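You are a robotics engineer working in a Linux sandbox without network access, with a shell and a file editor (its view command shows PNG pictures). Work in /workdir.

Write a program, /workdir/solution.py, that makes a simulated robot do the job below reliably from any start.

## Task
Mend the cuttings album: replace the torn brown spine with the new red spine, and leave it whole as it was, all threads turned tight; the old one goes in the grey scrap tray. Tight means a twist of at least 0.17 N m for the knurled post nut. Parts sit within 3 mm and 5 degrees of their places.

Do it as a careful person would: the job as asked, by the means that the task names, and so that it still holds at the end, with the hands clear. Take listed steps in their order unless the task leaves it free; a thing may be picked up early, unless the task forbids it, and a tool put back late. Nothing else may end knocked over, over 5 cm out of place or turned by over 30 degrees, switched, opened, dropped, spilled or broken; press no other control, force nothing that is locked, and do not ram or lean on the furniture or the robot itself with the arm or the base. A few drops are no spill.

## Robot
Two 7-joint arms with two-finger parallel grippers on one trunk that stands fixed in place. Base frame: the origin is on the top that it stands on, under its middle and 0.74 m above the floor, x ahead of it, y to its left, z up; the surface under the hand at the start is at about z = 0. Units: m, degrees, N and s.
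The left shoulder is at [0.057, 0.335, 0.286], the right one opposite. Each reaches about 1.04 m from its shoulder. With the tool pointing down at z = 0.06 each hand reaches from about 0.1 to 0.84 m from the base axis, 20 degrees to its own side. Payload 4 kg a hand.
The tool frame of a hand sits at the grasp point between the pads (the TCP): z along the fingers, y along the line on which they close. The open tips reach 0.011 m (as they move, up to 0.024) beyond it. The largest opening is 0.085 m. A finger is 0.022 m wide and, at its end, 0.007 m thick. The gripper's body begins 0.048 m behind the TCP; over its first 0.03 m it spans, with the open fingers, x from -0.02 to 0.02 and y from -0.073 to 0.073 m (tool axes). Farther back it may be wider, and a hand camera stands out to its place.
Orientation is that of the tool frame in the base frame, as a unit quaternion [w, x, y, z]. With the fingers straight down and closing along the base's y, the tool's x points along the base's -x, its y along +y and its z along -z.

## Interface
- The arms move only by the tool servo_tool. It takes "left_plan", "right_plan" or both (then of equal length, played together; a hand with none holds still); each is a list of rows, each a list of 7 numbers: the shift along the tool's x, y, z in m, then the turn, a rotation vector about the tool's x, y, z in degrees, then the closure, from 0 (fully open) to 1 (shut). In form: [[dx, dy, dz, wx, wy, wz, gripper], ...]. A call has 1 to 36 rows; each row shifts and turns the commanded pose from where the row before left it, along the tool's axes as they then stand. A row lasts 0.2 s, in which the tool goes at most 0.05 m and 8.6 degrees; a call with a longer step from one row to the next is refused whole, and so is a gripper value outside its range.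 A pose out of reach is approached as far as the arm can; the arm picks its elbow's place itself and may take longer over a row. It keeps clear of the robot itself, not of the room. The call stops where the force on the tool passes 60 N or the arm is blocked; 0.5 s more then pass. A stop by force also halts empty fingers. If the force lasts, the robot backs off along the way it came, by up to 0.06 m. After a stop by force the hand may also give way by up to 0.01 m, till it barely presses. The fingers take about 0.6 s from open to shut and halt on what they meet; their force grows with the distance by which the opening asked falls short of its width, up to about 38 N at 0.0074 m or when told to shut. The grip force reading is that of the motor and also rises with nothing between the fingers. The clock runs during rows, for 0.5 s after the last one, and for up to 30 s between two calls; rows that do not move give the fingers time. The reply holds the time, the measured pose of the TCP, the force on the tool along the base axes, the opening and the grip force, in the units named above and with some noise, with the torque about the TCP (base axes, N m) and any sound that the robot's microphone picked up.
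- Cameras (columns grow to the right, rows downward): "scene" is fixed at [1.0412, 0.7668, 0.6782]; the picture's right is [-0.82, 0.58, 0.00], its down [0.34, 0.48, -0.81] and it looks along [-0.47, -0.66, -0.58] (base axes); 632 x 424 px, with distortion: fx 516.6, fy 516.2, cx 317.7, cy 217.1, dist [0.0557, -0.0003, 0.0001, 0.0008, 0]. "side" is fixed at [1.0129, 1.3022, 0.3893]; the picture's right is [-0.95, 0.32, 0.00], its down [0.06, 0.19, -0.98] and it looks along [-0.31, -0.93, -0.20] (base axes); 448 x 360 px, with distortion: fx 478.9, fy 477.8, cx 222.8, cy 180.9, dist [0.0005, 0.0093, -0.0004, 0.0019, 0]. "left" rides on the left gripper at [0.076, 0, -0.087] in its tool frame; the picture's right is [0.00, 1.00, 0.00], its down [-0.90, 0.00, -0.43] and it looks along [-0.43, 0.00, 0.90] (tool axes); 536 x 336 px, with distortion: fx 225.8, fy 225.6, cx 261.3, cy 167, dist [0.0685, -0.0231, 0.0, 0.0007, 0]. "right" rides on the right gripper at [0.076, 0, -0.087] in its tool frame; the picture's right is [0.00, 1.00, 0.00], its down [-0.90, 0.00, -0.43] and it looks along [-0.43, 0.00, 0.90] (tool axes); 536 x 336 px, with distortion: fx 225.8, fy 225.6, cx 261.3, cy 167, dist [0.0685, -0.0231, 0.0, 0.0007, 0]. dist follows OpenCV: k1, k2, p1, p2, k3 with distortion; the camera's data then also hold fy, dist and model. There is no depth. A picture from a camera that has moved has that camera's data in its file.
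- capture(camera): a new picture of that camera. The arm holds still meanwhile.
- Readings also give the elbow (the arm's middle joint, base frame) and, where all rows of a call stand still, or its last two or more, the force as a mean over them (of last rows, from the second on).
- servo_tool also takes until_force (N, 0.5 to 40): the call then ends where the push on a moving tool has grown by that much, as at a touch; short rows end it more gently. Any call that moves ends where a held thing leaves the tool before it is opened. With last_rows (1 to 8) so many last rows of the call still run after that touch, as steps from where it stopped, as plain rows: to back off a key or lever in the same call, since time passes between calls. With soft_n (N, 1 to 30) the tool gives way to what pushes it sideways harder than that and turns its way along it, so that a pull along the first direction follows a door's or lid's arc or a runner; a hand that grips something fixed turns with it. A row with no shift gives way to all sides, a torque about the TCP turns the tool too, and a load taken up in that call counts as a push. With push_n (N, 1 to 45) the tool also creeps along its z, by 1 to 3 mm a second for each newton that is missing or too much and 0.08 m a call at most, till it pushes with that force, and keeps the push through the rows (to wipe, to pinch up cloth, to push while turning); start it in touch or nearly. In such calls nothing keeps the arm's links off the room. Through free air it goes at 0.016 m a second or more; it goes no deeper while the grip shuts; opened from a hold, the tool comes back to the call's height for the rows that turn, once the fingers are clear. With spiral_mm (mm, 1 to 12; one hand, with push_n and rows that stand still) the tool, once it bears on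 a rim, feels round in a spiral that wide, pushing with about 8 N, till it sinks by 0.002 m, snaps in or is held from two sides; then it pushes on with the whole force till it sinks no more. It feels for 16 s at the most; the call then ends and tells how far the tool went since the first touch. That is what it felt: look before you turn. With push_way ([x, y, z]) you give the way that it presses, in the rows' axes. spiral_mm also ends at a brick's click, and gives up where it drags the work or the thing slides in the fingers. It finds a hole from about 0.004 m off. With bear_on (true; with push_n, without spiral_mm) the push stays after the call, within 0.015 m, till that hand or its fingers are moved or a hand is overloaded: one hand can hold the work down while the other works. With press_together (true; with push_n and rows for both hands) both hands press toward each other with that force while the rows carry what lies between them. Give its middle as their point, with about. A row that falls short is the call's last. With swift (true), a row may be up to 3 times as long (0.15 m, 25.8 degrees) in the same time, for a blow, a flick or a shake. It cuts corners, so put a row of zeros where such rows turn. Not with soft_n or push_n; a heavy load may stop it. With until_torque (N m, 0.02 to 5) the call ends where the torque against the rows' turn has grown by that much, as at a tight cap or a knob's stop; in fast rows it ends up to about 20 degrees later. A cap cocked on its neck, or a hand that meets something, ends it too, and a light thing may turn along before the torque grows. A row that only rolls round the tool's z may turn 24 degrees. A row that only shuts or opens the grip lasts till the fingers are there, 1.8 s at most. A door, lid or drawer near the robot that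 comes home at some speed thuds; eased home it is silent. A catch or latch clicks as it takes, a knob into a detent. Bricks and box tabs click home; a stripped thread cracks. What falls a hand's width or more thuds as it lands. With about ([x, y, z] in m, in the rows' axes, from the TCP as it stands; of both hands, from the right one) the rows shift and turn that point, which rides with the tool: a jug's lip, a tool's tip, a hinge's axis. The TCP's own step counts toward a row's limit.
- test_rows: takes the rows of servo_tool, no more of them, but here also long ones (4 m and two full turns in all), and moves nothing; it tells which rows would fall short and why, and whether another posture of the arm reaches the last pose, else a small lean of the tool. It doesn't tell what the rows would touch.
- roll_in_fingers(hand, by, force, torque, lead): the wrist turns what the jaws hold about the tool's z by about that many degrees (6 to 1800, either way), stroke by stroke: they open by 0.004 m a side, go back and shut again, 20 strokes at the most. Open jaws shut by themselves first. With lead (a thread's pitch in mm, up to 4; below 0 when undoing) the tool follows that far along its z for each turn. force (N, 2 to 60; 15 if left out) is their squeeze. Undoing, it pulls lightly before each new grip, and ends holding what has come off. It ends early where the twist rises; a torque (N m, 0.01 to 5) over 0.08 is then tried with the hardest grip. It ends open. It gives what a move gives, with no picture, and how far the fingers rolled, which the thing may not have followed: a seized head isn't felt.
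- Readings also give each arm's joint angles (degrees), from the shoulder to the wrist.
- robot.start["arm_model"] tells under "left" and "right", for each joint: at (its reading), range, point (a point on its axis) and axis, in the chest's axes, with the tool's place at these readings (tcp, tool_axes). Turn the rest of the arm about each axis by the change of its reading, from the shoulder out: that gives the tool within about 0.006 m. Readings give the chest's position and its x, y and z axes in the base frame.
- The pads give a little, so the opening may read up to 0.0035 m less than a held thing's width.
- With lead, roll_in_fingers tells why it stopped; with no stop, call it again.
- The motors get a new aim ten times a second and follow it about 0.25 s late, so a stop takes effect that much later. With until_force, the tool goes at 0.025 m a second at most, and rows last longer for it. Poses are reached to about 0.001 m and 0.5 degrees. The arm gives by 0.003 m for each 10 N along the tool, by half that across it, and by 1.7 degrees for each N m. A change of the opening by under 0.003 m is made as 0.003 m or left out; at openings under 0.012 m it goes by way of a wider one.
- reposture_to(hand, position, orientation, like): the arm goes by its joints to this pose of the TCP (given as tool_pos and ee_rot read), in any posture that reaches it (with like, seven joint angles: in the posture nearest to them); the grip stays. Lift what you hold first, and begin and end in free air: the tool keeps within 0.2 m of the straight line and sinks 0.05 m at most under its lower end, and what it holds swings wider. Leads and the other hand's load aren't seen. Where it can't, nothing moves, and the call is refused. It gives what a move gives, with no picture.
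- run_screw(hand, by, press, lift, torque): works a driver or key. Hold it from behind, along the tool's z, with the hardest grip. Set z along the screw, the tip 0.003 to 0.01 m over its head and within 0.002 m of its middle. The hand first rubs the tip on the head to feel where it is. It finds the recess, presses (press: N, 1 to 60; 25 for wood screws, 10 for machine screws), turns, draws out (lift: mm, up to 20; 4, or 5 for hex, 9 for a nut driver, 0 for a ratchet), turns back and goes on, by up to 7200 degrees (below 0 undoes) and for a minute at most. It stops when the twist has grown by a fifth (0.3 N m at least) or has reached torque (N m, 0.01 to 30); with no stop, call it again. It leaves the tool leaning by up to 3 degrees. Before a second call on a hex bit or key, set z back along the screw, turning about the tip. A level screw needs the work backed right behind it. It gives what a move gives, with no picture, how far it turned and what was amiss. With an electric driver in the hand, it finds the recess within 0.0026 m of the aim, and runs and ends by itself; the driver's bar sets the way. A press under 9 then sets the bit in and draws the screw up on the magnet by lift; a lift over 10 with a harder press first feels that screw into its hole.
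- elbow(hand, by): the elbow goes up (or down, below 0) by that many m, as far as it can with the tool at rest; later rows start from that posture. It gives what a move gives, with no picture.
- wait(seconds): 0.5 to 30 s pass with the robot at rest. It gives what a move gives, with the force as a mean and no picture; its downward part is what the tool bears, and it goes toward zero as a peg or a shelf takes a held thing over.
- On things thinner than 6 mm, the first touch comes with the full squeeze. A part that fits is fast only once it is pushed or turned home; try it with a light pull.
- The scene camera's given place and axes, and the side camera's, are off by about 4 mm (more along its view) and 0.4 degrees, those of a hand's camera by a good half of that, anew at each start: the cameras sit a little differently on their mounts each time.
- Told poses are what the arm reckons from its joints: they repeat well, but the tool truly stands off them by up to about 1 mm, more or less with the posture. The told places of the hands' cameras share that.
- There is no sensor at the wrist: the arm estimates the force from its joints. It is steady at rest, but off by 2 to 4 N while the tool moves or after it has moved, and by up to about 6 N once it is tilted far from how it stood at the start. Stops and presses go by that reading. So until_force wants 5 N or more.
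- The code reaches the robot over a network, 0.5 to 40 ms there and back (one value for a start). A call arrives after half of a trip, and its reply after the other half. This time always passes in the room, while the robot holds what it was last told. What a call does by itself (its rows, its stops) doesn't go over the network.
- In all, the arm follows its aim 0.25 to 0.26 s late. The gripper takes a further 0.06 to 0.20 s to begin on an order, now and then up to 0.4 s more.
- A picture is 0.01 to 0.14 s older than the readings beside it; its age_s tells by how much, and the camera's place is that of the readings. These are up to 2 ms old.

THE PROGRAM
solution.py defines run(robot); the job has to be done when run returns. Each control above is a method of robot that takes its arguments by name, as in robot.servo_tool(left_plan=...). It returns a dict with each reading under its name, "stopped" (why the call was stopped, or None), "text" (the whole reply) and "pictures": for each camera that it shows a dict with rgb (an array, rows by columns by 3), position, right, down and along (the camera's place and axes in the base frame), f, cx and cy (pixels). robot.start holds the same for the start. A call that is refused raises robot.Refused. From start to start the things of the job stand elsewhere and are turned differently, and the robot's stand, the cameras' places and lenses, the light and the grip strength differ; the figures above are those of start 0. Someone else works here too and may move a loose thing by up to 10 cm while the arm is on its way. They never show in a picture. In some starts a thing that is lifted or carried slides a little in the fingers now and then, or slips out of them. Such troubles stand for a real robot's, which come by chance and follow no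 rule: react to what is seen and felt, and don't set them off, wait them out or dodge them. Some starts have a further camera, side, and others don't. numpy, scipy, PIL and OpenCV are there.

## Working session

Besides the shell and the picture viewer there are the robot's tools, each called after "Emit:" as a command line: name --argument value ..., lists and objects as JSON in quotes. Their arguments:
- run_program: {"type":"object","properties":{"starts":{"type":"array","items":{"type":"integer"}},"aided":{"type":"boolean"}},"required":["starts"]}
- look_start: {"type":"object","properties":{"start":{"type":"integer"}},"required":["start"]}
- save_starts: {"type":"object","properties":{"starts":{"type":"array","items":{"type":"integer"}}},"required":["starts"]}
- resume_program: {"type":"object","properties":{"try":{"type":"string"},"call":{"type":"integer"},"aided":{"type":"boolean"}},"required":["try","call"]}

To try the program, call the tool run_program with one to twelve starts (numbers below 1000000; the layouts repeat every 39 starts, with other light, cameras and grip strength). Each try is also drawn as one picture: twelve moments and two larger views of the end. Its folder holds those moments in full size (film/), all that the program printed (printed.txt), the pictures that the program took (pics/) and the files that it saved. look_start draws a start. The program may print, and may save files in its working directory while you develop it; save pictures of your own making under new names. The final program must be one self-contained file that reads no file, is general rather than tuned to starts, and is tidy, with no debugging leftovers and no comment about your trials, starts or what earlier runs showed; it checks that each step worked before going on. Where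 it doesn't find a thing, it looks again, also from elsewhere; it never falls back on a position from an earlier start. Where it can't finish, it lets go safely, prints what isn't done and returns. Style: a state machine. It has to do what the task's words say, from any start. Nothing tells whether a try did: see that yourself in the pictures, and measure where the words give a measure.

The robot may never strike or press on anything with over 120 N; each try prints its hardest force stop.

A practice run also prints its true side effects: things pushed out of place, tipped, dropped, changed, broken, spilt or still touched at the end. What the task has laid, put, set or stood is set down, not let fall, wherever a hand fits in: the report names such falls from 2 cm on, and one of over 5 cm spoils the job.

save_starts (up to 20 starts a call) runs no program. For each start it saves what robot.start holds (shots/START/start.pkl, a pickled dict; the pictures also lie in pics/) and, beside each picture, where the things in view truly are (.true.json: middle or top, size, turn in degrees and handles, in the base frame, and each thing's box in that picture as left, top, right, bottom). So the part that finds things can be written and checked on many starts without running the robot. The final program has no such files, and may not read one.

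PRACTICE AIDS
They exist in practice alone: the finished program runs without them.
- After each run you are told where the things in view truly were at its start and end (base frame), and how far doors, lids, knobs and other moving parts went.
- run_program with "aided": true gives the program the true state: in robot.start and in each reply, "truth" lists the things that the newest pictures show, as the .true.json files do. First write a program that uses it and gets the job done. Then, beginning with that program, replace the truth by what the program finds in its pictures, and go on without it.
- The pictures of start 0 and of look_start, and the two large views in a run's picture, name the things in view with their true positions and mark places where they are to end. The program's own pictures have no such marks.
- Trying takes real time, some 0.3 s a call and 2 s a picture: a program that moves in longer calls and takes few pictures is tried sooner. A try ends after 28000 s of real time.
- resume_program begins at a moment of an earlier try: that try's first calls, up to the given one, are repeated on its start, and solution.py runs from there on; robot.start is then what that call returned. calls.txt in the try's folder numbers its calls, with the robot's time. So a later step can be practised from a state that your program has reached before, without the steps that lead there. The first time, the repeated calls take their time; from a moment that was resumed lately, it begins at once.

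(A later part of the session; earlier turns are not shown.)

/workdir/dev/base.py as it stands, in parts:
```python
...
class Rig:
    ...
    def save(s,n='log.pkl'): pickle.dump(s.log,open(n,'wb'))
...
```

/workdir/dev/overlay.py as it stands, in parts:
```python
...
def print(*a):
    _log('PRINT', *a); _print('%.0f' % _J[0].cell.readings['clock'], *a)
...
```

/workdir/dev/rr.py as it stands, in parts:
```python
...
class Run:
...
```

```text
truly, at the end (base frame, m): green album block middle [0.567, 0.106, 0.03], turned 106.0 degrees; new red spine middle [0.633, 0.124, 0.023], turned 106.0 degrees; packing strip middle [0.631, 0.124, 0.043], turned 106.0 degrees; brass clamp bar middle [0.631, 0.124, 0.05], turned 106.0 degrees; knurled post nut middle [0.651, 0.052, 0.059], turned -19.0 degrees; knurled post nut middle [0.611, 0.196, 0.059], turned -29.0 degrees; torn brown spine middle [0.536, -0.222, 0.008], turned 104.0 degrees; grey scrap tray top [0.551, -0.22, 0.004], turned 105.0 degrees; small yellow t-shirt middle [0.302, -0.403, 0.043], its own corners (two of the hem, then the upper outer ends) [[0.365, -0.415, 0.007], [0.286, -0.427, 0.007], [0.279, -0.335, 0.026], [0.357, -0.46, 0.006]], the middle of its top edge [0.211, -0.349, 0.006], 15% lying open; small linen hamper middle [0.305, -0.402, 0.045], turned 90.0 degrees; red patch plug middle [0.281, 0.583, 0.007], turned 90.0 degrees; red patch lead middle [0.394, 0.6, 0.003]; red patch plug middle [0.281, 0.617, 0.007], turned 90.0 degrees; white patch plug middle [0.281, 0.644, 0.007], turned 90.0 degrees; white patch lead middle [0.394, 0.66, 0.003]; spine rest middle [0.525, 0.399, 0.018], turned 84.0 degrees
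633 Trouble while putting the brown spine in the tray: the brown spine slipped out of the fingers.
706 Trouble while putting the brown spine in the tray: the brown spine slipped out of the fingers.
770 Trouble while putting the brown spine in the tray: the brown spine slipped out of the fingers.
863 Trouble while putting the brown spine in the tray: the brown spine slipped out of the fingers.
937 Trouble while fitting the red spine: the red spine slipped out of the fingers.
1022 Trouble while fitting the red spine: the red spine slipped out of the fingers.
1242 Trouble while putting the packing strip back: the packing strip slipped out of the fingers.
1522 Trouble while turning the post nuts tight: the post nut slipped out of the fingers.
1567 Trouble while turning the post nuts tight: the post nut slipped out of the fingers.
1836 The album is mended.

start 235: the program ran to its end; ended at 1440 s after 691 calls; force stops 0; side effects: none; picture: runs/041_start235/film.png
truly, at the start (base frame, m): green album block middle [0.544, 0.01, 0.03], turned 127.0 degrees; new red spine middle [0.515, 0.344, 0.026], turned 105.0 degrees; packing strip middle [0.597, 0.05, 0.043], turned 127.0 degrees; brass clamp bar middle [0.597, 0.05, 0.05], turned 127.0 degrees; knurled post nut middle [0.642, -0.01, 0.059], turned 127.0 degrees; knurled post nut middle [0.552, 0.11, 0.059], turned 127.0 degrees; torn brown spine middle [0.598, 0.051, 0.023], turned 127.0 degrees; grey scrap tray top [0.501, -0.317, 0.004], turned 81.0 degrees; grey scrap tray middle [0.501, -0.317, 0.015], turned 81.0 degrees; album leaflet middle [0.215, 0.032, 0.133], turned 87.0 degrees; spine rest middle [0.514, 0.344, 0.018], turned 105.0 degrees; small yellow t-shirt middle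 [0.302, -0.503, 0.043], its own corners (two of the hem, then the upper outer ends) [[0.365, -0.515, 0.007], [0.286, -0.527, 0.007], [0.279, -0.435, 0.026], [0.357, -0.56, 0.006]], the middle of its top edge [0.211, -0.449, 0.006], 15% lying open; small linen hamper middle [0.305, -0.502, 0.045], turned 90.0 degrees
truly, at the end (base frame, m): green album block middle [0.544, 0.01, 0.03], turned 127.0 degrees; new red spine middle [0.599, 0.05, 0.023], turned 127.0 degrees; packing strip middle [0.597, 0.05, 0.043], turned 127.0 degrees; brass clamp bar middle [0.597, 0.05, 0.05], turned 127.0 degrees; knurled post nut middle [0.642, -0.011, 0.059], turned -10.0 degrees; knurled post nut middle [0.553, 0.11, 0.059], turned 93.0 degrees; torn brown spine middle [0.509, -0.32, 0.008], turned 82.0 degrees; grey scrap tray top [0.501, -0.317, 0.004], turned 81.0 degrees; red patch lead middle [0.394, 0.5, 0.003]; red patch plug middle [0.281, 0.517, 0.007], turned 90.0 degrees; red patch plug middle [0.281, 0.483, 0.007], turned 90.0 degrees; white patch plug middle [0.281, 0.544, 0.007], turned 90.0 degrees; white patch lead middle [0.394, 0.56, 0.003]; white patch plug middle [0.281, 0.578, 0.007], turned 90.0 degrees; small yellow t-shirt middle [0.302, -0.503, 0.043], its own corners (two of the hem, then the upper outer ends) [[0.365, -0.515, 0.007], [0.286, -0.527, 0.007], [0.279, -0.435, 0.026], [0.357, -0.56, 0.006]], the middle of its top edge [0.211, -0.449, 0.006], 15% lying open; small linen hamper middle [0.305, -0.502, 0.045], turned 90.0 degrees
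555 Trouble while taking the clamp bar off: the clamp bar slipped out of the fingers.
606 Trouble while taking the clamp bar off: the clamp bar slipped out of the fingers.
800 Trouble while putting the packing strip back: the packing strip slipped out of the fingers.
884 Trouble while turning the post nuts tight: the post nut slipped out of the fingers.
1163 Trouble while turning the post nuts tight: the post nut slipped out of the fingers.
1440 The album is mended.

start 236: the program ran to its end; ended at 1616 s after 818 calls; force stops 0; side effects: none; picture: runs/041_start236/film.png
truly, at the start (base frame, m): green album block middle [0.527, 0.115, 0.03], turned 56.0 degrees; new red spine middle [0.594, 0.467, 0.004], turned -89.0 degrees; packing strip middle [0.581, 0.078, 0.043], turned 56.0 degrees; brass clamp bar middle [0.581, 0.078, 0.05], turned 56.0 degrees; knurled post nut middle [0.539, 0.016, 0.059], turned 56.0 degrees; knurled post nut middle [0.624, 0.14, 0.059], turned 56.0 degrees; torn brown spine middle [0.583, 0.077, 0.023], turned 56.0 degrees; grey scrap tray top [0.506, -0.212, 0.004], turned 82.0 degrees; grey scrap tray middle [0.506, -0.212, 0.015], turned 82.0 degrees; small yellow t-shirt middle [0.302, -0.403, 0.043], its own corners (two of the hem, then the upper outer ends) [[0.364, -0.415, 0.007], [0.285, -0.428, 0.007], [0.278, -0.335, 0.026], [0.357, -0.46, 0.006]], the middle of its top edge [0.211, -0.349, 0.006], 15% lying open; small linen hamper middle [0.305, -0.402, 0.045], turned 90.0 degrees; album leaflet middle [0.242, 0.228, 0.133], turned 84.0 degrees; spine rest middle [0.461, 0.407, 0.018], turned 78.0 degrees
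truly, at the end (base frame, m): green album block middle [0.526, 0.116, 0.03], turned 56.0 degrees; new red spine middle [0.582, 0.077, 0.023], turned 56.0 degrees; packing strip middle [0.581, 0.078, 0.043], turned 56.0 degrees; brass clamp bar middle [0.581, 0.078, 0.05], turned 56.0 degrees; knurled post nut middle [0.539, 0.016, 0.059], turned -82.0 degrees; knurled post nut middle [0.623, 0.141, 0.059], turned -65.0 degrees; torn brown spine middle [0.5, -0.195, 0.008], turned 81.0 degrees; grey scrap tray top [0.506, -0.212, 0.004], turned 82.0 degrees; small yellow t-shirt middle [0.302, -0.403, 0.043], its own corners (two of the hem, then the upper outer ends) [[0.364, -0.415, 0.007], [0.285, -0.428, 0.007], [0.278, -0.335, 0.026], [0.357, -0.46, 0.006]], the middle of its top edge [0.211, -0.349, 0.006], 15% lying open; small linen hamper middle [0.305, -0.402, 0.045], turned 90.0 degrees; red patch plug middle [0.281, 0.583, 0.007], turned 90.0 degrees; red patch lead middle [0.394, 0.599, 0.003]; spine rest middle [0.461, 0.407, 0.018], turned 78.0 degrees; red patch plug middle [0.281, 0.617, 0.007], turned 90.0 degrees; white patch plug middle [0.281, 0.644, 0.007], turned 90.0 degrees; white patch lead middle [0.394, 0.66, 0.003]
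truly, parts that move: blue mailer right front ear turns from 90 (shut) to 0 (open) degrees: -0 at the start, -0 to -0 on the way, -0 at the end
654 Trouble while putting the brown spine in the tray: the brown spine slipped out of the fingers.
804 Trouble while putting the packing strip back: the packing strip slipped out of the fingers.
874 Trouble while putting the packing strip back: the fingers do not get down round the packing strip.
936 Trouble while putting the packing strip back: the packing strip slipped out of the fingers.
981 Trouble while putting the clamp bar back: the clamp bar slipped out of the fingers.
1086 Trouble while putting the clamp bar back: the fingers do not get down round the clamp bar.
1616 The album is mended.

start 237: the program ran to its end; ended at 1924 s after 1083 calls; force stops 0; side effects: none; picture: runs/041_start237/film.png
truly, at the start (base frame, m): green album block middle [0.586, -0.083, 0.03], turned 102.0 degrees; new red spine middle [0.415, 0.238, 0.007], turned -74.0 degrees; packing strip middle [0.651, -0.069, 0.043], turned 102.0 degrees; brass clamp bar middle [0.651, -0.069, 0.05], turned 102.0 degrees; knurled post nut middle [0.667, -0.142, 0.059], turned 102.0 degrees; knurled post nut middle [0.635, 0.005, 0.059], turned 102.0 degrees; torn brown spine middle [0.652, -0.068, 0.023], turned 102.0 degrees; grey scrap tray top [0.551, -0.429, 0.004], turned 94.0 degrees; grey scrap tray middle [0.551, -0.429, 0.015], turned 94.0 degrees; spine rest middle [0.491, 0.224, 0.018], turned 92.0 degrees; album leaflet middle [0.242, -0.019, 0.133], turned 103.0 degrees; small yellow t-shirt middle [0.302, -0.603, 0.043], its own corners (two of the hem, then the upper outer ends) [[0.365, -0.615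, 0.007], [0.286, -0.627, 0.007], [0.279, -0.535, 0.026], [0.357, -0.66, 0.006]], the middle of its top edge [0.211, -0.549, 0.006], 15% lying open; small linen hamper middle [0.305, -0.602, 0.045], turned 90.0 degrees
truly, at the end (base frame, m): green album block middle [0.587, -0.082, 0.03], turned 103.0 degrees; new red spine middle [0.652, -0.067, 0.023], turned 103.0 degrees; packing strip middle [0.651, -0.068, 0.043], turned 103.0 degrees; brass clamp bar middle [0.651, -0.068, 0.05], turned 103.0 degrees; knurled post nut middle [0.667, -0.141, 0.059], turned -32.0 degrees; knurled post nut middle [0.635, 0.005, 0.059], turned 29.0 degrees; torn brown spine middle [0.545, -0.408, 0.008], turned 96.0 degrees; grey scrap tray top [0.551, -0.429, 0.004], turned 94.0 degrees; white patch lead middle [0.394, 0.46, 0.003]; white patch plug middle [0.281, 0.478, 0.007], turned 90.0 degrees; white patch plug middle [0.281, 0.444, 0.007], turned 90.0 degrees; red patch plug middle [0.281, 0.417, 0.007], turned 90.0 degrees; red patch lead middle [0.394, 0.4, 0.003]; red patch plug middle [0.281, 0.383, 0.007], turned 90.0 degrees; album leaflet middle [0.242, -0.019, 0.133], turned 103.0 degrees; small yellow t-shirt middle [0.302, -0.603, 0.043], its own corners (two of the hem, then the upper outer ends) [[0.365, -0.615, 0.007], [0.286, -0.627, 0.007], [0.279, -0.535, 0.026], [0.357, -0.66, 0.006]], the middle of its top edge [0.211, -0.549, 0.006], 15% lying open
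291 Trouble while taking the post nuts off: the post nut slipped out of the fingers.
710 Trouble while putting the brown spine in the tray: the brown spine slipped out of the fingers.
781 Trouble while putting the brown spine in the tray: the brown spine slipped out of the fingers.
859 Trouble while putting the brown spine in the tray: the brown spine slipped out of the fingers.
928 Trouble while fitting the red spine: the red spine slipped out of the fingers.
1033 Trouble while fitting the red spine: the red spine slipped out of the fingers.
1106 Trouble while fitting the red spine: the red spine slipped out of the fingers.
1170 Trouble while fitting the red spine: the red spine slipped out of the fingers.
1317 Trouble while putting the clamp bar back: the clamp bar slipped out of the fingers.
1362 Trouble while putting the clamp bar back: the clamp bar slipped out of the fingers.
1651 Trouble while turning the post nuts tight: the post nut slipped out of the fingers.
1924 The album is mended.

start 238: the program ran to its end; ended at 1485 s after 719 calls; force stops 0; side effects: none; picture: runs/041_start238/film.png
truly, at the start (base frame, m): green album block middle [0.493, 0.104, 0.03], turned 75.0 degrees; new red spine middle [0.561, 0.444, 0.004], turned 99.0 degrees; packing strip middle [0.557, 0.087, 0.043], turned 75.0 degrees; brass clamp bar middle [0.557, 0.087, 0.05], turned 75.0 degrees; knurled post nut middle [0.538, 0.014, 0.059], turned 75.0 degrees; knurled post nut middle [0.576, 0.159, 0.059], turned 75.0 degrees; torn brown spine middle [0.558, 0.086, 0.023], turned 75.0 degrees; grey scrap tray top [0.488, -0.246, 0.004], turned 87.0 degrees; grey scrap tray middle [0.488, -0.246, 0.015], turned 87.0 degrees; album leaflet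 middle [0.236, 0.06, 0.133], turned 81.0 degrees; small yellow t-shirt middle [0.302, -0.403, 0.043], its own corners (two of the hem, then the upper outer ends) [[0.364, -0.415, 0.007], [0.285, -0.428, 0.007], [0.278, -0.335, 0.026], [0.357, -0.46, 0.006]], the middle of its top edge [0.211, -0.349, 0.006], 15% lying open; spine rest middle [0.469, 0.439, 0.018], turned 85.0 degrees; small linen hamper middle [0.305, -0.402, 0.045], turned 90.0 degrees
truly, at the end (base frame, m): green album block middle [0.492, 0.103, 0.03], turned 75.0 degrees; new red spine middle [0.557, 0.086, 0.023], turned 75.0 degrees; packing strip middle [0.556, 0.086, 0.043], turned 75.0 degrees; brass clamp bar middle [0.556, 0.086, 0.05], turned 75.0 degrees; knurled post nut middle [0.536, 0.013, 0.059], turned -54.0 degrees; knurled post nut middle [0.575, 0.158, 0.059], turned -58.0 degrees; torn brown spine middle [0.483, -0.247, 0.008], turned 91.0 degrees; grey scrap tray top [0.488, -0.246, 0.004], turned 87.0 degrees; small yellow t-shirt middle [0.302, -0.403, 0.043], its own corners (two of the hem, then the upper outer ends) [[0.364, -0.415, 0.007], [0.285, -0.428, 0.007], [0.278, -0.335, 0.026], [0.357, -0.46, 0.006]], the middle of its top edge [0.211, -0.349, 0.006], 15% lying open; small linen hamper middle [0.305, -0.402, 0.045], turned 90.0 degrees; spine rest middle [0.469, 0.439, 0.018], turned 85.0 degrees; red patch plug middle [0.281, 0.583, 0.007], turned 90.0 degrees; red patch lead middle [0.394, 0.599, 0.003]; red patch plug middle [0.281, 0.617, 0.007], turned 90.0 degrees; white patch plug middle [0.281, 0.644, 0.007], turned 90.0 degrees; white patch lead middle [0.394, 0.66, 0.003]
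517 Trouble while taking the post nuts off: the post nut slipped out of the fingers.
687 Trouble while putting the brown spine in the tray: the brown spine slipped out of the fingers.
832 Trouble while fitting the red spine: the red spine slipped out of the fingers.
910 Trouble while putting the packing strip back: the packing strip slipped out of the fingers.
955 Trouble while putting the clamp bar back: the clamp bar slipped out of the fingers.
1000 Trouble while putting the clamp bar back: the clamp bar slipped out of the fingers.
1485 The album is mended.

start 239: the program ran to its end; ended at 1974 s after 1171 calls; force stops 0; side effects: none; picture: runs/041_start239/film.png
truly, at the start (base frame, m): green album block middle [0.468, 0.178, 0.03], turned 74.0 degrees; new red spine middle [0.54, 0.517, 0.024], turned 92.0 degrees; packing strip middle [0.532, 0.159, 0.043], turned 74.0 degrees; brass clamp bar middle [0.532, 0.159, 0.05], turned 74.0 degrees; knurled post nut middle [0.511, 0.087, 0.059], turned 74.0 degrees; knurled post nut middle [0.553, 0.231, 0.059], turned 74.0 degrees; torn brown spine middle [0.533, 0.159, 0.023], turned 74.0 degrees; grey scrap tray top [0.535, -0.128, 0.004], turned 97.0 degrees; grey scrap tray middle [0.535, -0.128, 0.015], turned 97.0 degrees; spine rest middle [0.505, 0.5, 0.018], turned 76.0 degrees; album leaflet middle [0.218, 0.045, 0.133], turned 90.0 degrees; small yellow t-shirt middle [0.302, -0.353, 0.043], its own corners (two of the hem, then the upper outer ends) [[0.364, -0.365, 0.007], [0.285, -0.378, 0.007], [0.278, -0.285, 0.026], [0.357, -0.41, 0.006]], the middle of its top edge [0.211, -0.299, 0.006], 15% lying open; small linen hamper middle [0.305, -0.352, 0.045], turned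 90.0 degrees
truly, at the end (base frame, m): green album block middle [0.467, 0.178, 0.03], turned 74.0 degrees; new red spine middle [0.533, 0.158, 0.023], turned 74.0 degrees; packing strip middle [0.531, 0.16, 0.043], turned 74.0 degrees; brass clamp bar middle [0.531, 0.16, 0.05], turned 74.0 degrees; knurled post nut middle [0.51, 0.087, 0.059], turned -49.0 degrees; knurled post nut middle [0.552, 0.231, 0.059], turned -57.0 degrees; torn brown spine middle [0.556, -0.131, 0.008], turned 93.0 degrees; grey scrap tray top [0.549, -0.129, 0.004], turned 95.0 degrees; small yellow t-shirt middle [0.302, -0.353, 0.043], its own corners (two of the hem, then the upper outer ends) [[0.364, -0.365, 0.007], [0.285, -0.378, 0.007], [0.278, -0.285, 0.026], [0.357, -0.41, 0.006]], the middle of its top edge [0.211, -0.299, 0.006], 15% lying open; small linen hamper middle [0.305, -0.352, 0.045], turned 90.0 degrees; spine rest middle [0.505, 0.5, 0.018], turned 76.0 degrees; red patch plug middle [0.281, 0.633, 0.007], turned 90.0 degrees; red patch lead middle [0.394, 0.649, 0.003]; red patch plug middle [0.281, 0.667, 0.007], turned 90.0 degrees; white patch plug middle [0.281, 0.694, 0.007], turned 90.0 degrees; white patch lead middle [0.394, 0.71, 0.003]
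563 Trouble while taking the clamp bar off: the clamp bar slipped out of the fingers.
671 Trouble while taking the clamp bar off: the fingers do not get down round the clamp bar.
699 Trouble while taking the clamp bar off: the clamp bar slipped out of the fingers.
768 Trouble while taking the packing strip off: the packing strip slipped out of the fingers.
810 Trouble while taking the packing strip off: the packing strip slipped out of the fingers.
896 Trouble while putting the brown spine in the tray: the brown spine slipped out of the fingers.
960 Trouble while putting the brown spine in the tray: the brown spine slipped out of the fingers.
1037 Trouble while putting the brown spine in the tray: the brown spine slipped out of the fingers.
1112 Trouble while putting the brown spine in the tray: the brown spine slipped out of the fingers.
1243 Trouble while fitting the red spine: the right arm did not get through: it fell short.
1244 Trouble while clearing the hand after trouble: the right arm did not get through: it fell short.
1246 Trouble while clearing the hand after trouble: the right arm did not get through: it fell short.
1247 Trouble while clearing the hand after trouble: the right arm did not get through: it fell short.
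1301 Trouble while fitting the red spine: the red spine slipped out of the fingers.
1974 The album is mended.

start 240: the program ran to its end; ended at 1763 s after 939 calls; force stops 0; side effects: none; picture: runs/041_start240/film.png
truly, at the start (base frame, m): green album block middle [0.429, 0.124, 0.03], turned 91.0 degrees; new red spine middle [0.519, 0.417, 0.026], turned 91.0 degrees; packing strip middle [0.495, 0.125, 0.043], turned 91.0 degrees; brass clamp bar middle [0.495, 0.125, 0.05], turned 91.0 degrees; knurled post nut middle [0.496, 0.05, 0.059], turned 91.0 degrees; knurled post nut middle [0.494, 0.2, 0.059], turned 91.0 degrees; torn brown spine middle [0.497, 0.125, 0.023], turned 91.0 degrees; grey scrap tray top [0.538, -0.222, 0.004], turned 99.0 degrees; spine rest middle [0.517, 0.417, 0.018], turned 91.0 degrees; grey scrap tray middle [0.538, -0.222, 0.015], turned 99.0 degrees; album leaflet middle [0.197, 0.027, 0.133], turned 98.0 degrees; small yellow t-shirt middle [0.302, -0.403, 0.043], its own corners (two of the hem, then the upper outer ends) [[0.364, -0.415, 0.007], [0.285, -0.428, 0.007], [0.278, -0.335, 0.026], [0.357, -0.46, 0.006]], the middle of its top edge [0.211, -0.349, 0.006], 15% lying open; red patch lead middle [0.394, 0.599, 0.003]; small linen hamper middle [0.305, -0.402, 0.045], turned 90.0 degrees
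truly, at the end (base frame, m): green album block middle [0.429, 0.124, 0.03], turned 91.0 degrees; new red spine middle [0.496, 0.124, 0.023], turned 91.0 degrees; packing strip middle [0.494, 0.124, 0.043], turned 91.0 degrees; brass clamp bar middle [0.495, 0.125, 0.05], turned 91.0 degrees; knurled post nut middle [0.496, 0.05, 0.059], turned 28.0 degrees; knurled post nut middle [0.493, 0.2, 0.059], turned -30.0 degrees; torn brown spine middle [0.546, -0.222, 0.008], turned 99.0 degrees; grey scrap tray top [0.538, -0.222, 0.004], turned 99.0 degrees; small yellow t-shirt middle [0.302, -0.403, 0.043], its own corners (two of the hem, then the upper outer ends) [[0.364, -0.415, 0.007], [0.285, -0.428, 0.007], [0.278, -0.335, 0.026], [0.357, -0.46, 0.006]], the middle of its top edge [0.211, -0.349, 0.006], 15% lying open; small linen hamper middle [0.305, -0.402, 0.045], turned 90.0 degrees; red patch plug middle [0.281, 0.583, 0.007], turned 90.0 degrees; red patch lead middle [0.394, 0.599, 0.003]; red patch plug middle [0.281, 0.617, 0.007], turned 90.0 degrees; white patch plug middle [0.281, 0.644, 0.007], turned 90.0 degrees; spine rest middle [0.517, 0.417, 0.018], turned 91.0 degrees; white patch lead middle [0.394, 0.66, 0.003]
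514 Trouble while taking the post nuts off: the post nut slipped out of the fingers.
723 Trouble while fitting the red spine: the red spine slipped out of the fingers.
804 Trouble while fitting the red spine: the red spine slipped out of the fingers.
967 Trouble while fitting the red spine: the red spine slipped out of the fingers.
1764 The album is mended.

start 241: the program ran to its end; ended at 1553 s after 786 calls; force stops 0; side effects: none; picture: runs/041_start241/film.png
truly, at the start (base frame, m): green album block middle [0.47, 0.052, 0.03], turned 93.0 degrees; new red spine middle [0.565, 0.337, 0.022], turned 75.0 degrees; packing strip middle [0.536, 0.056, 0.043], turned 93.0 degrees; brass clamp bar middle [0.536, 0.056, 0.05], turned 93.0 degrees; knurled post nut middle [0.54, -0.019, 0.059], turned 93.0 degrees; knurled post nut middle [0.531, 0.131, 0.059], turned 93.0 degrees; torn brown spine middle [0.537, 0.056, 0.023], turned 93.0 degrees; grey scrap tray top [0.538, -0.282, 0.004], turned 107.0 degrees; grey scrap tray middle [0.538, -0.282, 0.015], turned 107.0 degrees; spine rest middle [0.504, 0.307, 0.018], turned 100.0 degrees; album leaflet middle [0.186, 0.013, 0.133], turned 91.0 degrees; small yellow t-shirt middle [0.302, -0.503, 0.043], its own corners (two of the hem, then the upper outer ends) [[0.365, -0.515, 0.007], [0.286, -0.527, 0.007], [0.279, -0.435, 0.026], [0.357, -0.56, 0.006]], the middle of its top edge [0.211, -0.449, 0.006], 15% lying open; small linen hamper middle [0.305, -0.502, 0.045], turned 90.0 degrees
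truly, at the end (base frame, m): green album block middle [0.47, 0.052, 0.03], turned 93.0 degrees; new red spine middle [0.538, 0.055, 0.023], turned 93.0 degrees; packing strip middle [0.535, 0.056, 0.043], turned 93.0 degrees; brass clamp bar middle [0.535, 0.055, 0.05], turned 93.0 degrees; knurled post nut middle [0.54, -0.02, 0.059], turned 29.0 degrees; knurled post nut middle [0.531, 0.13, 0.059], turned 69.0 degrees; torn brown spine middle [0.536, -0.283, 0.021], turned 107.0 degrees; grey scrap tray top [0.538, -0.282, 0.004], turned 107.0 degrees; red patch lead middle [0.394, 0.5, 0.003]; red patch plug middle [0.281, 0.517, 0.007], turned 90.0 degrees; red patch plug middle [0.281, 0.483, 0.007], turned 90.0 degrees; white patch plug middle [0.281, 0.544, 0.007], turned 90.0 degrees; white patch lead middle [0.394, 0.56, 0.003]; white patch plug middle [0.281, 0.578, 0.007], turned 90.0 degrees; small yellow t-shirt middle [0.302, -0.503, 0.043], its own corners (two of the hem, then the upper outer ends) [[0.365, -0.515, 0.007], [0.286, -0.527, 0.007], [0.279, -0.435, 0.026], [0.357, -0.56, 0.006]], the middle of its top edge [0.211, -0.449, 0.006], 15% lying open; small linen hamper middle [0.305, -0.502, 0.045], turned 90.0 degrees
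284 Trouble while taking the post nuts off: the post nut slipped out of the fingers.
562 Trouble while taking the post nuts off: the post nut slipped out of the fingers.
741 Trouble while putting the brown spine in the tray: the brown spine slipped out of the fingers.
812 Trouble while putting the brown spine in the tray: the brown spine slipped out of the fingers.
975 Trouble while putting the packing strip back: the packing strip slipped out of the fingers.
1019 Trouble while putting the clamp bar back: the clamp bar slipped out of the fingers.
1079 Trouble while putting the clamp bar back: the clamp bar slipped out of the fingers.
1553 The album is mended.

start 242: the program ran to its end; ended at 1370 s after 637 calls; force stops 0; side effects: none; picture: runs/041_start242/film.png
truly, at the start (base frame, m): green album block middle [0.567, 0.009, 0.03], turned 86.0 degrees; new red spine middle [0.516, 0.309, 0.026], turned 93.0 degrees; packing strip middle [0.633, 0.004, 0.043], turned 86.0 degrees; brass clamp bar middle [0.633, 0.004, 0.05], turned 86.0 degrees; knurled post nut middle [0.628, -0.071, 0.059], turned 86.0 degrees; knurled post nut middle [0.639, 0.079, 0.059], turned 86.0 degrees; torn brown spine middle [0.635, 0.004, 0.023], turned 86.0 degrees; grey scrap tray top [0.55, -0.291, 0.004], turned 74.0 degrees; album leaflet middle [0.204, 0.056, 0.133], turned 97.0 degrees; spine rest middle [0.514, 0.309, 0.018], turned 93.0 degrees; grey scrap tray middle [0.55, -0.291, 0.015], turned 74.0 degrees; small yellow t-shirt middle [0.302, -0.503, 0.043], its own corners (two of the hem, then the upper outer ends) [[0.365, -0.515, 0.007], [0.286, -0.527, 0.007], [0.279, -0.435, 0.026], [0.357, -0.56, 0.006]], the middle of its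 top edge [0.211, -0.449, 0.006], 15% lying open; small linen hamper middle [0.305, -0.502, 0.045], turned 90.0 degrees; red patch lead middle [0.394, 0.5, 0.003]; red patch plug middle [0.281, 0.483, 0.007], turned 90.0 degrees
truly, at the end (base frame, m): green album block middle [0.567, 0.007, 0.03], turned 86.0 degrees; new red spine middle [0.635, 0.001, 0.023], turned 85.0 degrees; packing strip middle [0.633, 0.002, 0.043], turned 85.0 degrees; brass clamp bar middle [0.633, 0.002, 0.05], turned 85.0 degrees; knurled post nut middle [0.627, -0.073, 0.059], turned -47.0 degrees; knurled post nut middle [0.639, 0.077, 0.059], turned -32.0 degrees; torn brown spine middle [0.543, -0.291, 0.008], turned 76.0 degrees; grey scrap tray top [0.55, -0.291, 0.004], turned 74.0 degrees; red patch lead middle [0.394, 0.5, 0.003]; red patch plug middle [0.281, 0.517, 0.007], turned 90.0 degrees; red patch plug middle [0.281, 0.483, 0.007], turned 90.0 degrees; white patch plug middle [0.281, 0.544, 0.007], turned 90.0 degrees; white patch lead middle [0.394, 0.56, 0.003]; white patch plug middle [0.281, 0.578, 0.007], turned 90.0 degrees; small yellow t-shirt middle [0.302, -0.503, 0.043], its own corners (two of the hem, then the upper outer ends) [[0.365, -0.515, 0.007], [0.286, -0.527, 0.007], [0.279, -0.435, 0.026], [0.357, -0.56, 0.006]], the middle of its top edge [0.211, -0.449, 0.006], 15% lying open; small linen hamper middle [0.305, -0.502, 0.045], turned 90.0 degrees
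641 Trouble while putting the brown spine in the tray: the brown spine slipped out of the fingers.
728 Trouble while putting the brown spine in the tray: the brown spine slipped out of the fingers.
863 Trouble while putting the packing strip back: the packing strip slipped out of the fingers.
1370 The album is mended.
```

```bash
cd /workdir; for s in 233 234 237 239 240; do echo == $s; grep -a "DROP .* spine\|PRINT.*spine\|identify .*spine\|plan .* spine\|held .* spine\|around .* spine" runs/041_start$s/log.txt | sed 's/Trouble while//; s/cpu.*//; s/  */ /g' | cut -c1-110 | awk '/PRINT/{print $1,$2,"SLIP"; next} {print}' | head -${N:-44}; done | head -130
```

```text
== 233
 735.0 #328 plan brown spine right (0, 0, 0)
 757.4 #345 around brown spine -0.5 0.5 -1.3 y0.0 p-0.1 r-0.1
 764.7 #349 held brown spine True 0.6 1.7 -15.5 y-0.1 p-0.1 r7.3 w43.7
 767.9 #351 DROP brown spine carry in album frame -155.3 136.3 105.9 y-10.0 p-0.0 r0.9
771.7 #354 SLIP
 800.9 #379 identify brown spine True loose 507.9 -221.8 42.9 y91.6 p-7.3 r-30.8 
 812.0 #389 plan brown spine right (0, 0, 0)
 830.3 #403 around brown spine -0.9 -0.0 0.2 y-0.3 p-0.4 r-0.1
 836.9 #407 held brown spine True 0.5 3.2 -12.8 y-0.1 p0.6 r-11.1 w45.2
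 838.4 #410 held brown spine True 0.5 3.4 -12.7 y-0.2 p0.6 r-12.7 w45.2
 839.2 #411 DROP brown spine carry in album frame -203.9 177.2 107.1 y-12.2 p0.2 r-1.4
841.7 #414 SLIP
 868.7 #437 identify brown spine True loose 459.0 -285.6 36.3 y93.3 p-7.8 r-35.0 
 880.5 #448 identify brown spine True loose 458.9 -284.3 35.8 y93.2 p-7.4 r-32.7 
 891.5 #458 plan brown spine right (0, 0, 0)
 909.9 #472 around brown spine 0.4 0.4 -0.1 y-0.2 p-0.0 r0.1
920.3 #474 SLIP
 948.9 #498 identify brown spine True loose 462.4 -280.2 36.4 y98.6 p-7.3 r-32.7 
 963.0 #508 plan brown spine right (0, 0, 0)
 981.6 #522 around brown spine 0.4 1.0 -0.8 y-0.0 p-0.0 r0.1
991.9 #524 SLIP
1017.9 #548 identify brown spine True loose 465.1 -277.4 36.0 y98.6 p-7.4 r-32.9 
1033.8 #559 plan brown spine right (0, 0, 0)
1052.0 #573 around brown spine -0.3 0.2 -0.8 y-0.3 p0.2 r-0.3
1062.5 #575 SLIP
1088.9 #599 identify brown spine True loose 449.9 -279.3 35.4 y106.0 p-6.9 r-32.8 
1103.8 #609 plan brown spine right (0, 0, 0)
1122.0 #623 around brown spine -0.6 -0.6 -0.9 y-0.2 p-0.3 r0.1
1132.4 #625 SLIP
1158.1 #648 identify brown spine True loose 455.5 -274.2 35.7 y106.3 p-7.1 r-32.2 
1172.7 #658 plan brown spine right (0, 0, 0)
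1191.0 #672 around brown spine 1.0 0.2 -0.4 y0.1 p0.3 r0.1
1201.5 #674 SLIP
1231.0 #699 identify brown spine True loose 461.9 -273.6 35.2 y111.9 p-6.9 r-32.6 
1247.3 #709 plan brown spine right (0, 0, 0)
1268.8 #726 plan brown spine right (0, 0, 0.04)
1283.4 #740 plan brown spine right (0, 0, -0.04)
1296.4 #753 plan brown spine right (0, 0, 0.06)
1309.4 #765 around brown spine 0.8 -0.8 1.1 y0.2 p0.2 r-0.3
1319.8 #767 SLIP
1346.8 #791 identify brown spine True loose 474.0 -270.3 34.5 y114.2 p-6.1 r-33.0 
1358.0 #801 plan brown spine right (0, 0, 0)
1375.8 #815 around brown spine -1.2 -0.5 -0.9 y-0.2 p-0.2 r-0.0
1386.3 #817 SLIP
== 234
 607.8 #221 plan brown spine left (0, 6, 0)
 621.1 #233 around brown spine 1.0 0.2 -0.2 y-0.2 p0.1 r0.1
 628.5 #237 held brown spine True -1.8 1.7 -17.4 y0.2 p-6.4 r6.0 w43.5
 630.3 #238 DROP brown spine carry in album frame -159.8 102.7 104.2 y-0.2 p-0.2 r1.1
632.9 #241 SLIP
 662.8 #267 identify brown spine True loose 573.8 -69.9 43.4 y110.3 p-11.2 r-27.3 
 678.1 #278 plan brown spine right (0, 0, 0)
 703.8 #293 around brown spine -0.8 -1.1 1.2 y-0.0 p0.0 r0.1
705.6 #294 SLIP
 734.9 #317 identify brown spine True loose 576.5 -69.1 42.7 y109.9 p-11.1 r-27.6 
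 750.3 #328 plan brown spine right (0, 0, 0)
 768.7 #342 around brown spine 0.4 -1.0 1.5 y0.2 p-0.1 r-0.2
769.8 #343 SLIP
 800.0 #366 identify brown spine True loose 576.3 -69.4 39.1 y108.9 p-10.7 r-33.5 
 811.3 #376 plan brown spine right (0, 0, 0)
 833.8 #393 plan brown spine right (0, 0, 0.04)
 844.9 #403 around brown spine -0.1 0.1 -0.1 y-0.3 p0.1 r-0.2
 852.6 #407 held brown spine True -39.4 3.4 -13.2 y-0.0 p-0.3 r-12.8 w45.6
 855.1 #411 held brown spine True -38.8 3.5 -13.7 y-0.1 p-0.3 r-12.0 w45.6
 860.2 #416 DROP brown spine end in album frame -310.4 173.1 66.1 y-0.9 p0.0 r0.2
863.0 #419 SLIP
 888.6 #442 identify brown spine True tray 525.8 -224.6 21.3 y103.1 p0.3 r-32.5 
 905.7 #456 identify red spine True loose 591.5 431.9 38.8 y107.7 p0.0 r17.4 
 905.7 #456 plan red spine left (0, 0, 0)
 925.6 #471 around red spine 0.4 0.3 -0.9 y-0.1 p0.3 r0.1
 932.6 #475 held red spine True 0.1 2.2 -16.4 y-0.0 p-0.5 r-2.1 w43.5
 934.5 #476 DROP red spine carry in album frame 103.0 -15.3 103.3 y0.8 p-0.5 r-0.5
937.1 #479 SLIP
 960.8 #502 identify red spine True loose 699.3 242.6 -0.1 y110.7 p0.1 r-178.3 
 987.7 #513 identify red spine True loose 698.8 242.6 -0.1 y110.7 p0.1 r-178.1 
 987.7 #513 plan red spine left (0, 45, 0)
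1006.8 #527 around red spine 0.2 2.1 -1.0 y-0.1 p0.1 r0.1
1015.2 #531 held red spine True 15.3 -21.9 -41.3 y-0.3 p-44.2 r-179.3 w3.5
1019.7 #534 DROP red spine carry in album frame 126.4 -87.1 189.0 y20.0 p-44.3 r-179.4
1022.5 #537 SLIP
1049.4 #561 identify red spine True loose 675.1 312.4 1.1 y116.8 p0.7 r-178.1 
1049.4 #561 plan red spine left (0, 45, 0)
1067.3 #574 around red spine 0.4 -0.1 0.5 y0.1 p0.1 r0.1
1075.8 #578 held red spine True 14.1 -21.7 -40.7 y-0.0 p-44.2 r-179.2 w3.5
1095.2 #593 held red spine True 14.6 -22.3 -41.7 y-0.2 p-43.8 r179.5 w3.5
1150.7 #636 held red spine True 0.2 1.8 -22.4 y-0.8 p-44.5 r0.6 w43.5
1158.6 #642 plan red spine left (0, 0, 0)
1180.0 #656 around red spine 0.2 -1.0 0.1 y0.2 p0.1 r-0.1
1184.7 #660 held red spine True -0.4 2.0 -16.3 y0.3 p-1.2 r-0.0 w43.5
== 237
 675.9 #273 plan brown spine right (0, 0, 0)
 701.3 #293 around brown spine -0.0 -0.0 -0.2 y-0.2 p0.2 r-0.1
 706.9 #295 DROP brown spine hoist in album frame 0.3 0.5 72.1 y-0.2 p0.3 r-0.1
709.9 #298 SLIP
 735.7 #321 identify brown spine True seat 650.2 -68.6 40.0 y102.1 p0.0 r0.0 
 750.9 #335 plan brown spine right (0, 0, 0)
 772.8 #352 around brown spine 0.5 0.2 0.1 y-0.1 p-0.3 r0.1
 780.2 #356 held brown spine False -0.5 2.0 -15.3 y0.0 p0.0 r0.0 w43.7
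781.3 #357 SLIP
 805.8 #379 identify brown spine True seat 650.3 -68.4 40.0 y102.2 p0.0 r0.0 
 819.9 #390 plan brown spine right (0, 0, 0)
 844.0 #409 around brown spine -0.4 0.6 0.0 y-0.4 p-0.2 r0.1
 851.5 #413 held brown spine True -0.1 1.5 -16.3 y0.2 p-0.0 r6.3 w43.7
 854.5 #416 held brown spine True -0.1 1.5 -16.1 y0.4 p0.1 r7.4 w43.7
 855.8 #417 DROP brown spine carry in album frame -307.0 163.4 106.0 y-8.5 p-0.3 r0.0
858.9 #420 SLIP
 886.4 #444 identify brown spine True tray 533.8 -409.5 20.5 y96.4 p-0.2 r-32.8 
 900.9 #455 identify red spine True loose 422.7 240.1 24.0 y-74.2 p0.4 r-21.8 
 900.9 #455 plan red spine left (180, 0, 0)
 926.3 #471 around red spine 0.2 -0.8 0.9 y0.1 p-0.2 r0.1
927.9 #472 SLIP
 959.2 #497 identify red spine True loose 424.9 240.3 22.0 y-74.5 p0.2 r-24.5 
 959.2 #497 plan red spine left (180, 0, 0)
 979.0 #511 around red spine 0.4 -1.4 -0.4 y-0.2 p0.4 r0.1
 987.9 #515 held red spine True 1.0 -3.4 -14.2 y179.9 p0.5 r-11.2 w44.9
 995.3 #523 held red spine True 0.6 -3.1 -13.7 y-179.9 p0.4 r-11.6 w44.9
1002.9 #528 plan red spine right (0, 0, 0)
1027.2 #544 around red spine -0.2 0.1 0.5 y0.4 p-0.0 r-0.0
1031.7 #548 held red spine True -0.0 1.8 -15.9 y-0.5 p-0.8 r-0.2 w43.7
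1033.2 #549 SLIP
1057.8 #572 identify red spine True loose 649.9 -52.6 51.6 y-94.0 p0.0 r-47.7 
1057.8 #572 plan red spine right (0, 18, 0)
1075.9 #582 around red spine 0.1 0.2 0.6 y0.1 p-0.0 r0.0
1082.5 #586 held red spine True -3.2 0.9 -14.5 y-178.9 p18.4 r20.6 w46.7
1089.5 #594 held red spine True -3.1 4.1 -15.1 y1.3 p-18.0 r-18.5 w46.7
1102.3 #602 DROP red spine carry in album frame -13.7 42.1 105.5 y-0.3 p0.1 r-0.1
1105.6 #605 SLIP
1132.5 #627 identify red spine True loose 594.6 -95.2 53.9 y104.9 p-0.0 r-24.9 
1132.5 #627 plan red spine right (0, 0, 0)
```

```bash
cd /workdir && sed -n '/^47[0-4] /p;/^52[2-4] /p' runs/041_start233/moves.txt | cut -c1-190; python3 - <<'E'
exec(open('dev/rr.py').read())
r=Run('041_start233')
cs=[c for c in sorted(r.files) if 436<=c<=500]; print(cs)
W=Image.new('RGB',(1608,672))
for i,c in enumerate(cs[-6:]): W.paste(Image.open(r.files[c]).convert('RGB'),(536*(i%3),336*(i//3)))
W.save('tmp/o.png')
E
```

```text
470 906.1 servo r n1 | 454.9 -287.2 72.6 y92.9 p-8.0 r-15.3 | e 0.4 -0.3 -0.2 y0.3 p-0.1 r-0.0 | J [  3  28   5 130 -56  13 -33] el [ 0.25 -0.32  0.66] F [1.5, -0.6, 1.8] w58.9 ["right joint
471 906.8 servo r n1 | 454.6 -287.1 72.5 y93.5 p-7.6 r-15.6 | e 0.3 0.0 -0.2 y-0.4 p0.1 r0.2 | J [  3  28   4 130 -56  13 -32] el [ 0.26 -0.33  0.66] F [1.7, -0.2, 1.7] w58.9 ["right joints 
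472 909.9 servo r n13 | 461.2 -286.2 47.2 y93.0 p-7.9 r-15.2 | e -0.4 0.3 0.2 y0.2 p-0.1 r-0.1 | J [ -4  32  -5 130 -62   7 -27] el [ 0.28 -0.35  0.64] F [0.4, 0.1, 1.5] w58.9 ["right joints
473 915.4 servo r n1 | 460.5 -286.4 47.1 y92.9 p-8.0 r-15.0 | e 0.2 0.7 -0.1 y0.2 p0.0 r-0.1 | J [ -3  32  -4 130 -62   8 -27] el [ 0.28 -0.35  0.64] F [0.4, -0.5, 3.7] w50.7 ["right joints 
474 920.3 servo r n22 | 461.1 -285.7 90.8 y93.0 p-8.0 r-15.3 | e -0.8 -0.8 -0.6 y-0.2 p-0.1 r0.2 | J [  9  25  12 128 -50  18 -40] el [ 0.24 -0.31  0.67] F [1.4, -1.1, 0.9] w35.9 ["right joi
522 981.6 servo r n14 | 464.3 -281.0 46.3 y98.7 p-7.6 r-15.2 | e -0.4 0.7 1.1 y0.0 p-0.0 r-0.1 | J [ -4  33  -5 128 -55   9 -28] el [ 0.29 -0.35  0.64] F [0.4, -0.1, 1.9] w58.9 ["right joint
523 987.2 servo r n1 | 464.5 -281.5 47.9 y98.7 p-7.5 r-15.2 | e 0.3 -0.6 -1.6 y-0.0 p0.2 r-0.0 | J [ -4  33  -4 128 -55   9 -28] el [ 0.29 -0.35  0.64] F [0.6, -0.6, 7.8] w49.9 ["right joint
524 991.9 servo r n21 | 464.5 -280.3 88.1 y98.7 p-7.6 r-15.4 | e -1.1 0.1 1.0 y0.0 p-0.1 r0.2 | J [  6  26   9 127 -46  19 -38] el [ 0.25 -0.31  0.66] F [2.4, 0.2, 1.0] w35.9 ["right joints 
[437, 443, 448, 453, 458, 465, 482, 488, 493, 498]
```

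View /workdir/tmp/o.png

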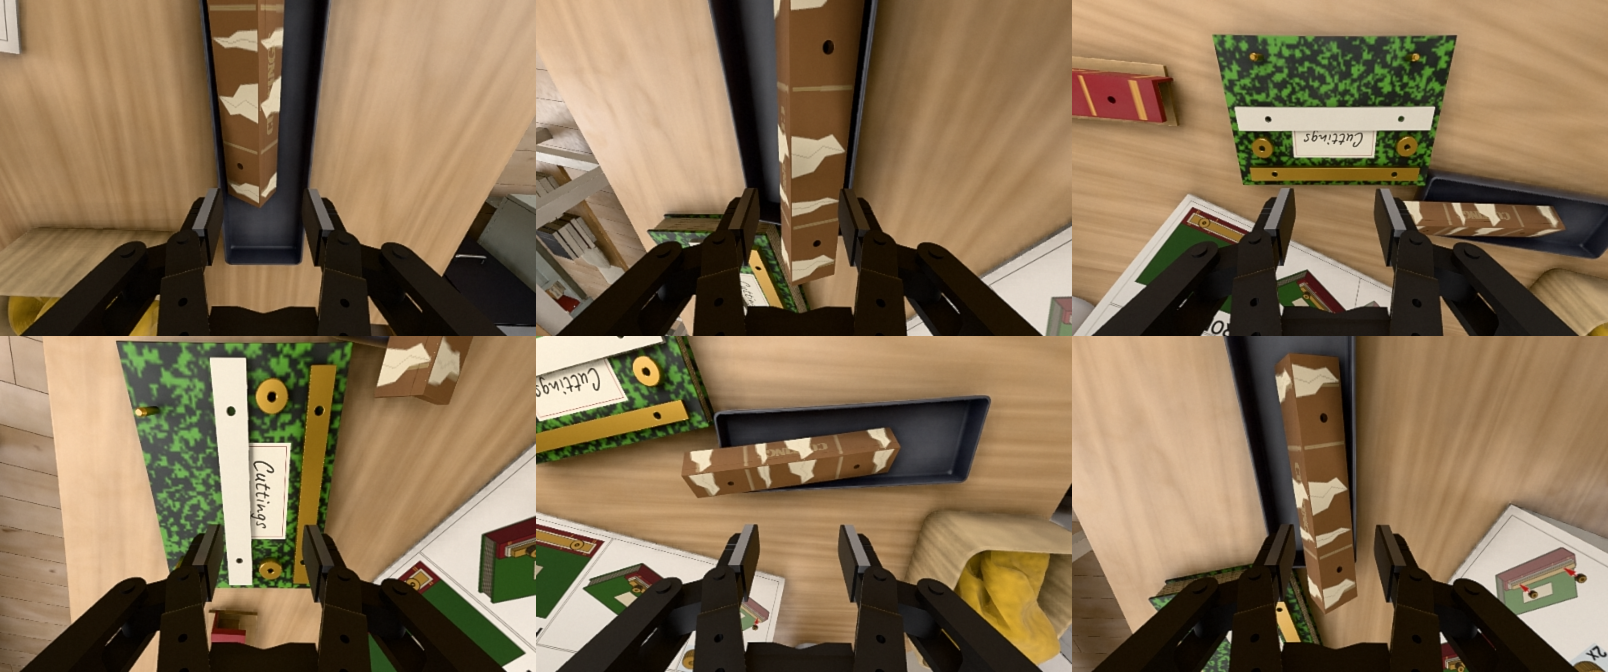

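```bash
cd /workdir && grep -a -A12 "plan red" runs/041_start231/log.txt | grep -av "fit[0-9]" | sed 's/  */ /g' | cut -c1-130 | head -12; c=$(grep -a "DROP red" runs/041_start231/log.txt | sed 's/.*#\([0-9]*\) .*/\1/'); awk -v c=$c '$1>=c-2 && $1<=c+4' runs/041_start231/moves.txt | cut -c1-175; echo; grep -a -B9 -m1 "did not get" runs/041_start239/log.txt | grep -av "fit[0-9]"| sed 's/  */ /g' | cut -c1-130;  awk '$2>1236 && $2<1252' runs/041_start239/moves.txt | sed 's/"right joints allow[^"]*",*//' | cut -c1-300
```

```text
 926.9 #506 plan red spine left (0, 0, 0)
 946.5 #520 around red spine -0.1 0.5 0.2 y0.1 p-0.3 r0.0
 953.8 #524 held red spine True 1.1 2.2 -17.3 y-0.5 p-0.5 r-1.8 w43.7
 964.2 #530 PRINT Trouble while fitting the red spine: the red spine slipped out of the fingers.
 964.2 #530 RECOVER
 964.2 #530 release red spine lost
 965.1 #531 SOUND heard: thud
 966.4 #532 SOUND heard: thud
 979.2 #543 identify album True loose 611.1 -13.7 0.0 y81.7 p0.0 r0.0 cpu14
4 1.2 servo l n2 | 448.8 97.8 330.6 y0.1 p-0.1 r-0.1 | e 0.3 0.2 -0.6 y-0.1 p-0.1 r0.1 | J [ 15  21 -24  78   9  83 142] el [0.21 0.3  0.68] F [0.7, -1.4, -1.3] w85.3 ["left j

1236.5 #756 servo r stopped in row 17 (right hand): the force on the tool changed by as mu z48.5 w46.4 F [-0.9, -1.1, -1.7] J3,7 -
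1236.5 #756 lowered True 0.4 -0.6 -1.2 y-0.0 p-0.3 r-0.3
1236.5 #756 release brown spine tray
1239.2 #759 FIT_SPINE
1242.6 #761 PRINT Trouble while fitting the red spine: the right arm did not get through: it fell short.
756 1236.5 servo r n17 | 548.9 -71.1 48.5 y-85.1 p-1.2 r-16.9 | e 0.3 -0.4 -3.2 y-0.0 p0.3 r-0.3 | J [ 18  61 -17  59   9  78  63] el [ 0.41 -0.22  0.49] F [-0.9, -1.1, -1.7] w46.4 [ "stopped in row 17 (right hand): the force on the tool changed by as much as was asked; the commanded pose now lies o
757 1237.5 servo r n1 | 548.0 -71.3 48.7 y-85.0 p-1.6 r-17.0 | e -0.1 -0.9 0.1 y0.1 p-0.4 r0.1 | J [ 18  61 -16  58   9  78  63] el [ 0.41 -0.22  0.49] F [-1.3, -1.2, -2.5] w58.3 []
758 1239.2 servo r n5 | 548.6 -71.2 109.8 y-85.0 p-1.6 r-17.0 | e 0.1 0.6 0.0 y0.0 p0.0 r0.0 | J [ 19  57 -17  55   9  85  63] el [ 0.4  -0.22  0.52] F [-0.3, -0.6, -1.6] w58.3 []
760 1241.8 servo r n6 | 545.6 -72.6 329.1 y-85.3 p-0.5 r-15.3 | e -0.8 -2.0 1.6 y-0.1 p1.1 r-1.7 | J [ 21  51 -20  28   9 117  62] el [ 0.37 -0.22  0.55] F [-0.3, 0.2, -3.0] w58.3 []
761 1242.6 servo r n4 | 545.6 -72.6 329.2 y-85.3 p-0.5 r-15.3 | e 69.4 83.6 -23.6 y-3.1 p-0.8 r-0.0 | J [ 21  51 -20  28   9 117  62] el [ 0.37 -0.22  0.55] F [-0.4, 0.3, -2.9] w58.3 ['right hand out of reach, approached as far as the arm can: row 1 (row 1: joint 6 at its end (1 is at the shoulder);
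762 1243.3 servo r n1 | 545.6 -72.6 329.1 y-85.3 p-0.5 r-15.3 | e 0.0 0.0 0.1 y0.0 p0.0 r0.0 | J [ 21  51 -20  28   9 117  62] el [ 0.37 -0.22  0.55] F [-0.3, 0.3, -3.0] w58.3 []
763 1244.3 servo r n6 | 529.8 -34.3 328.6 y-81.7 p-0.5 r-14.9 | e -127.6 34.0 -7.6 y11.9 p3.2 r0.0 | J [ 29  50  -3  26  -3 118  66] el [ 0.35 -0.18  0.55] F [-1.0, -0.6, -2.1] w58.3 ['right hand out of reach, approached as far as the arm can: row 2 (row 2: joint 6 at its end (1 is at the shoulder);
764 1245.0 servo r n1 | 530.0 -34.7 329.0 y-81.7 p-0.5 r-14.9 | e -0.4 0.0 -0.4 y0.0 p0.0 r0.0 | J [ 29  50  -3  26  -3 118  66] el [ 0.35 -0.18  0.55] F [-1.0, -0.6, -2.0] w58.3 []
765 1245.8 servo r n5 | 520.7 -13.2 328.4 y-79.8 p-0.4 r-14.4 | e -115.6 34.2 -7.3 y10.9 p3.1 r-0.1 | J [ 30  51  -8  25   0 117  65] el [ 0.34 -0.17  0.55] F [-0.9, -1.0, -2.4] w58.3 ['right hand out of reach, approached as far as the arm can: row 1 (row 1: joint 6 at its end (1 is at the shoulder)
766 1246.5 servo r n1 | 520.7 -13.4 328.5 y-79.8 p-0.2 r-14.4 | e -0.2 -0.1 -0.1 y-0.0 p0.2 r-0.0 | J [ 30  51  -8  25   0 117  65] el [ 0.34 -0.17  0.55] F [-0.8, -1.2, -2.5] w58.3 []
767 1247.2 servo r n4 | 509.3 9.2 328.0 y-77.6 p0.0 r-13.9 | e -97.6 31.0 -7.1 y9.1 p2.5 r-0.3 | J [ 33  51  -4  25  -3 117  65] el [ 0.34 -0.16  0.55] F [-0.3, -1.4, -1.6] w58.3 ['right hand out of reach, approached as far as the arm can: row 1 (row 1: joint 6 at its end (1 is at the shoulder); sho
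768 1248.0 servo r n1 | 509.3 9.1 328.0 y-77.6 p0.0 r-13.9 | e -0.1 -0.0 0.0 y0.0 p0.0 r0.0 | J [ 33  51  -4  25  -3 117  65] el [ 0.34 -0.16  0.55] F [-0.2, -1.4, -1.6] w58.3 []
769 1249.7 servo r n4 | 441.4 94.6 329.1 y-67.7 p0.3 r-13.1 | e -0.3 0.6 -1.3 y0.1 p0.3 r-0.8 | J [ 45  52  -1  22  -5 117  65] el [ 0.3  -0.1   0.55] F [0.2, 0.1, -2.9] w58.3 []
770 1251.3 servo r n5 | 442.6 114.3 327.5 y-101.3 p-0.8 r-10.1 | e -0.1 -0.5 1.4 y0.2 p-1.0 r0.5 | J [ 43  48  -6  31  -4 107  30] el [ 0.29 -0.12  0.57] F [-0.4, -0.5, -1.3] w58.3 []
```

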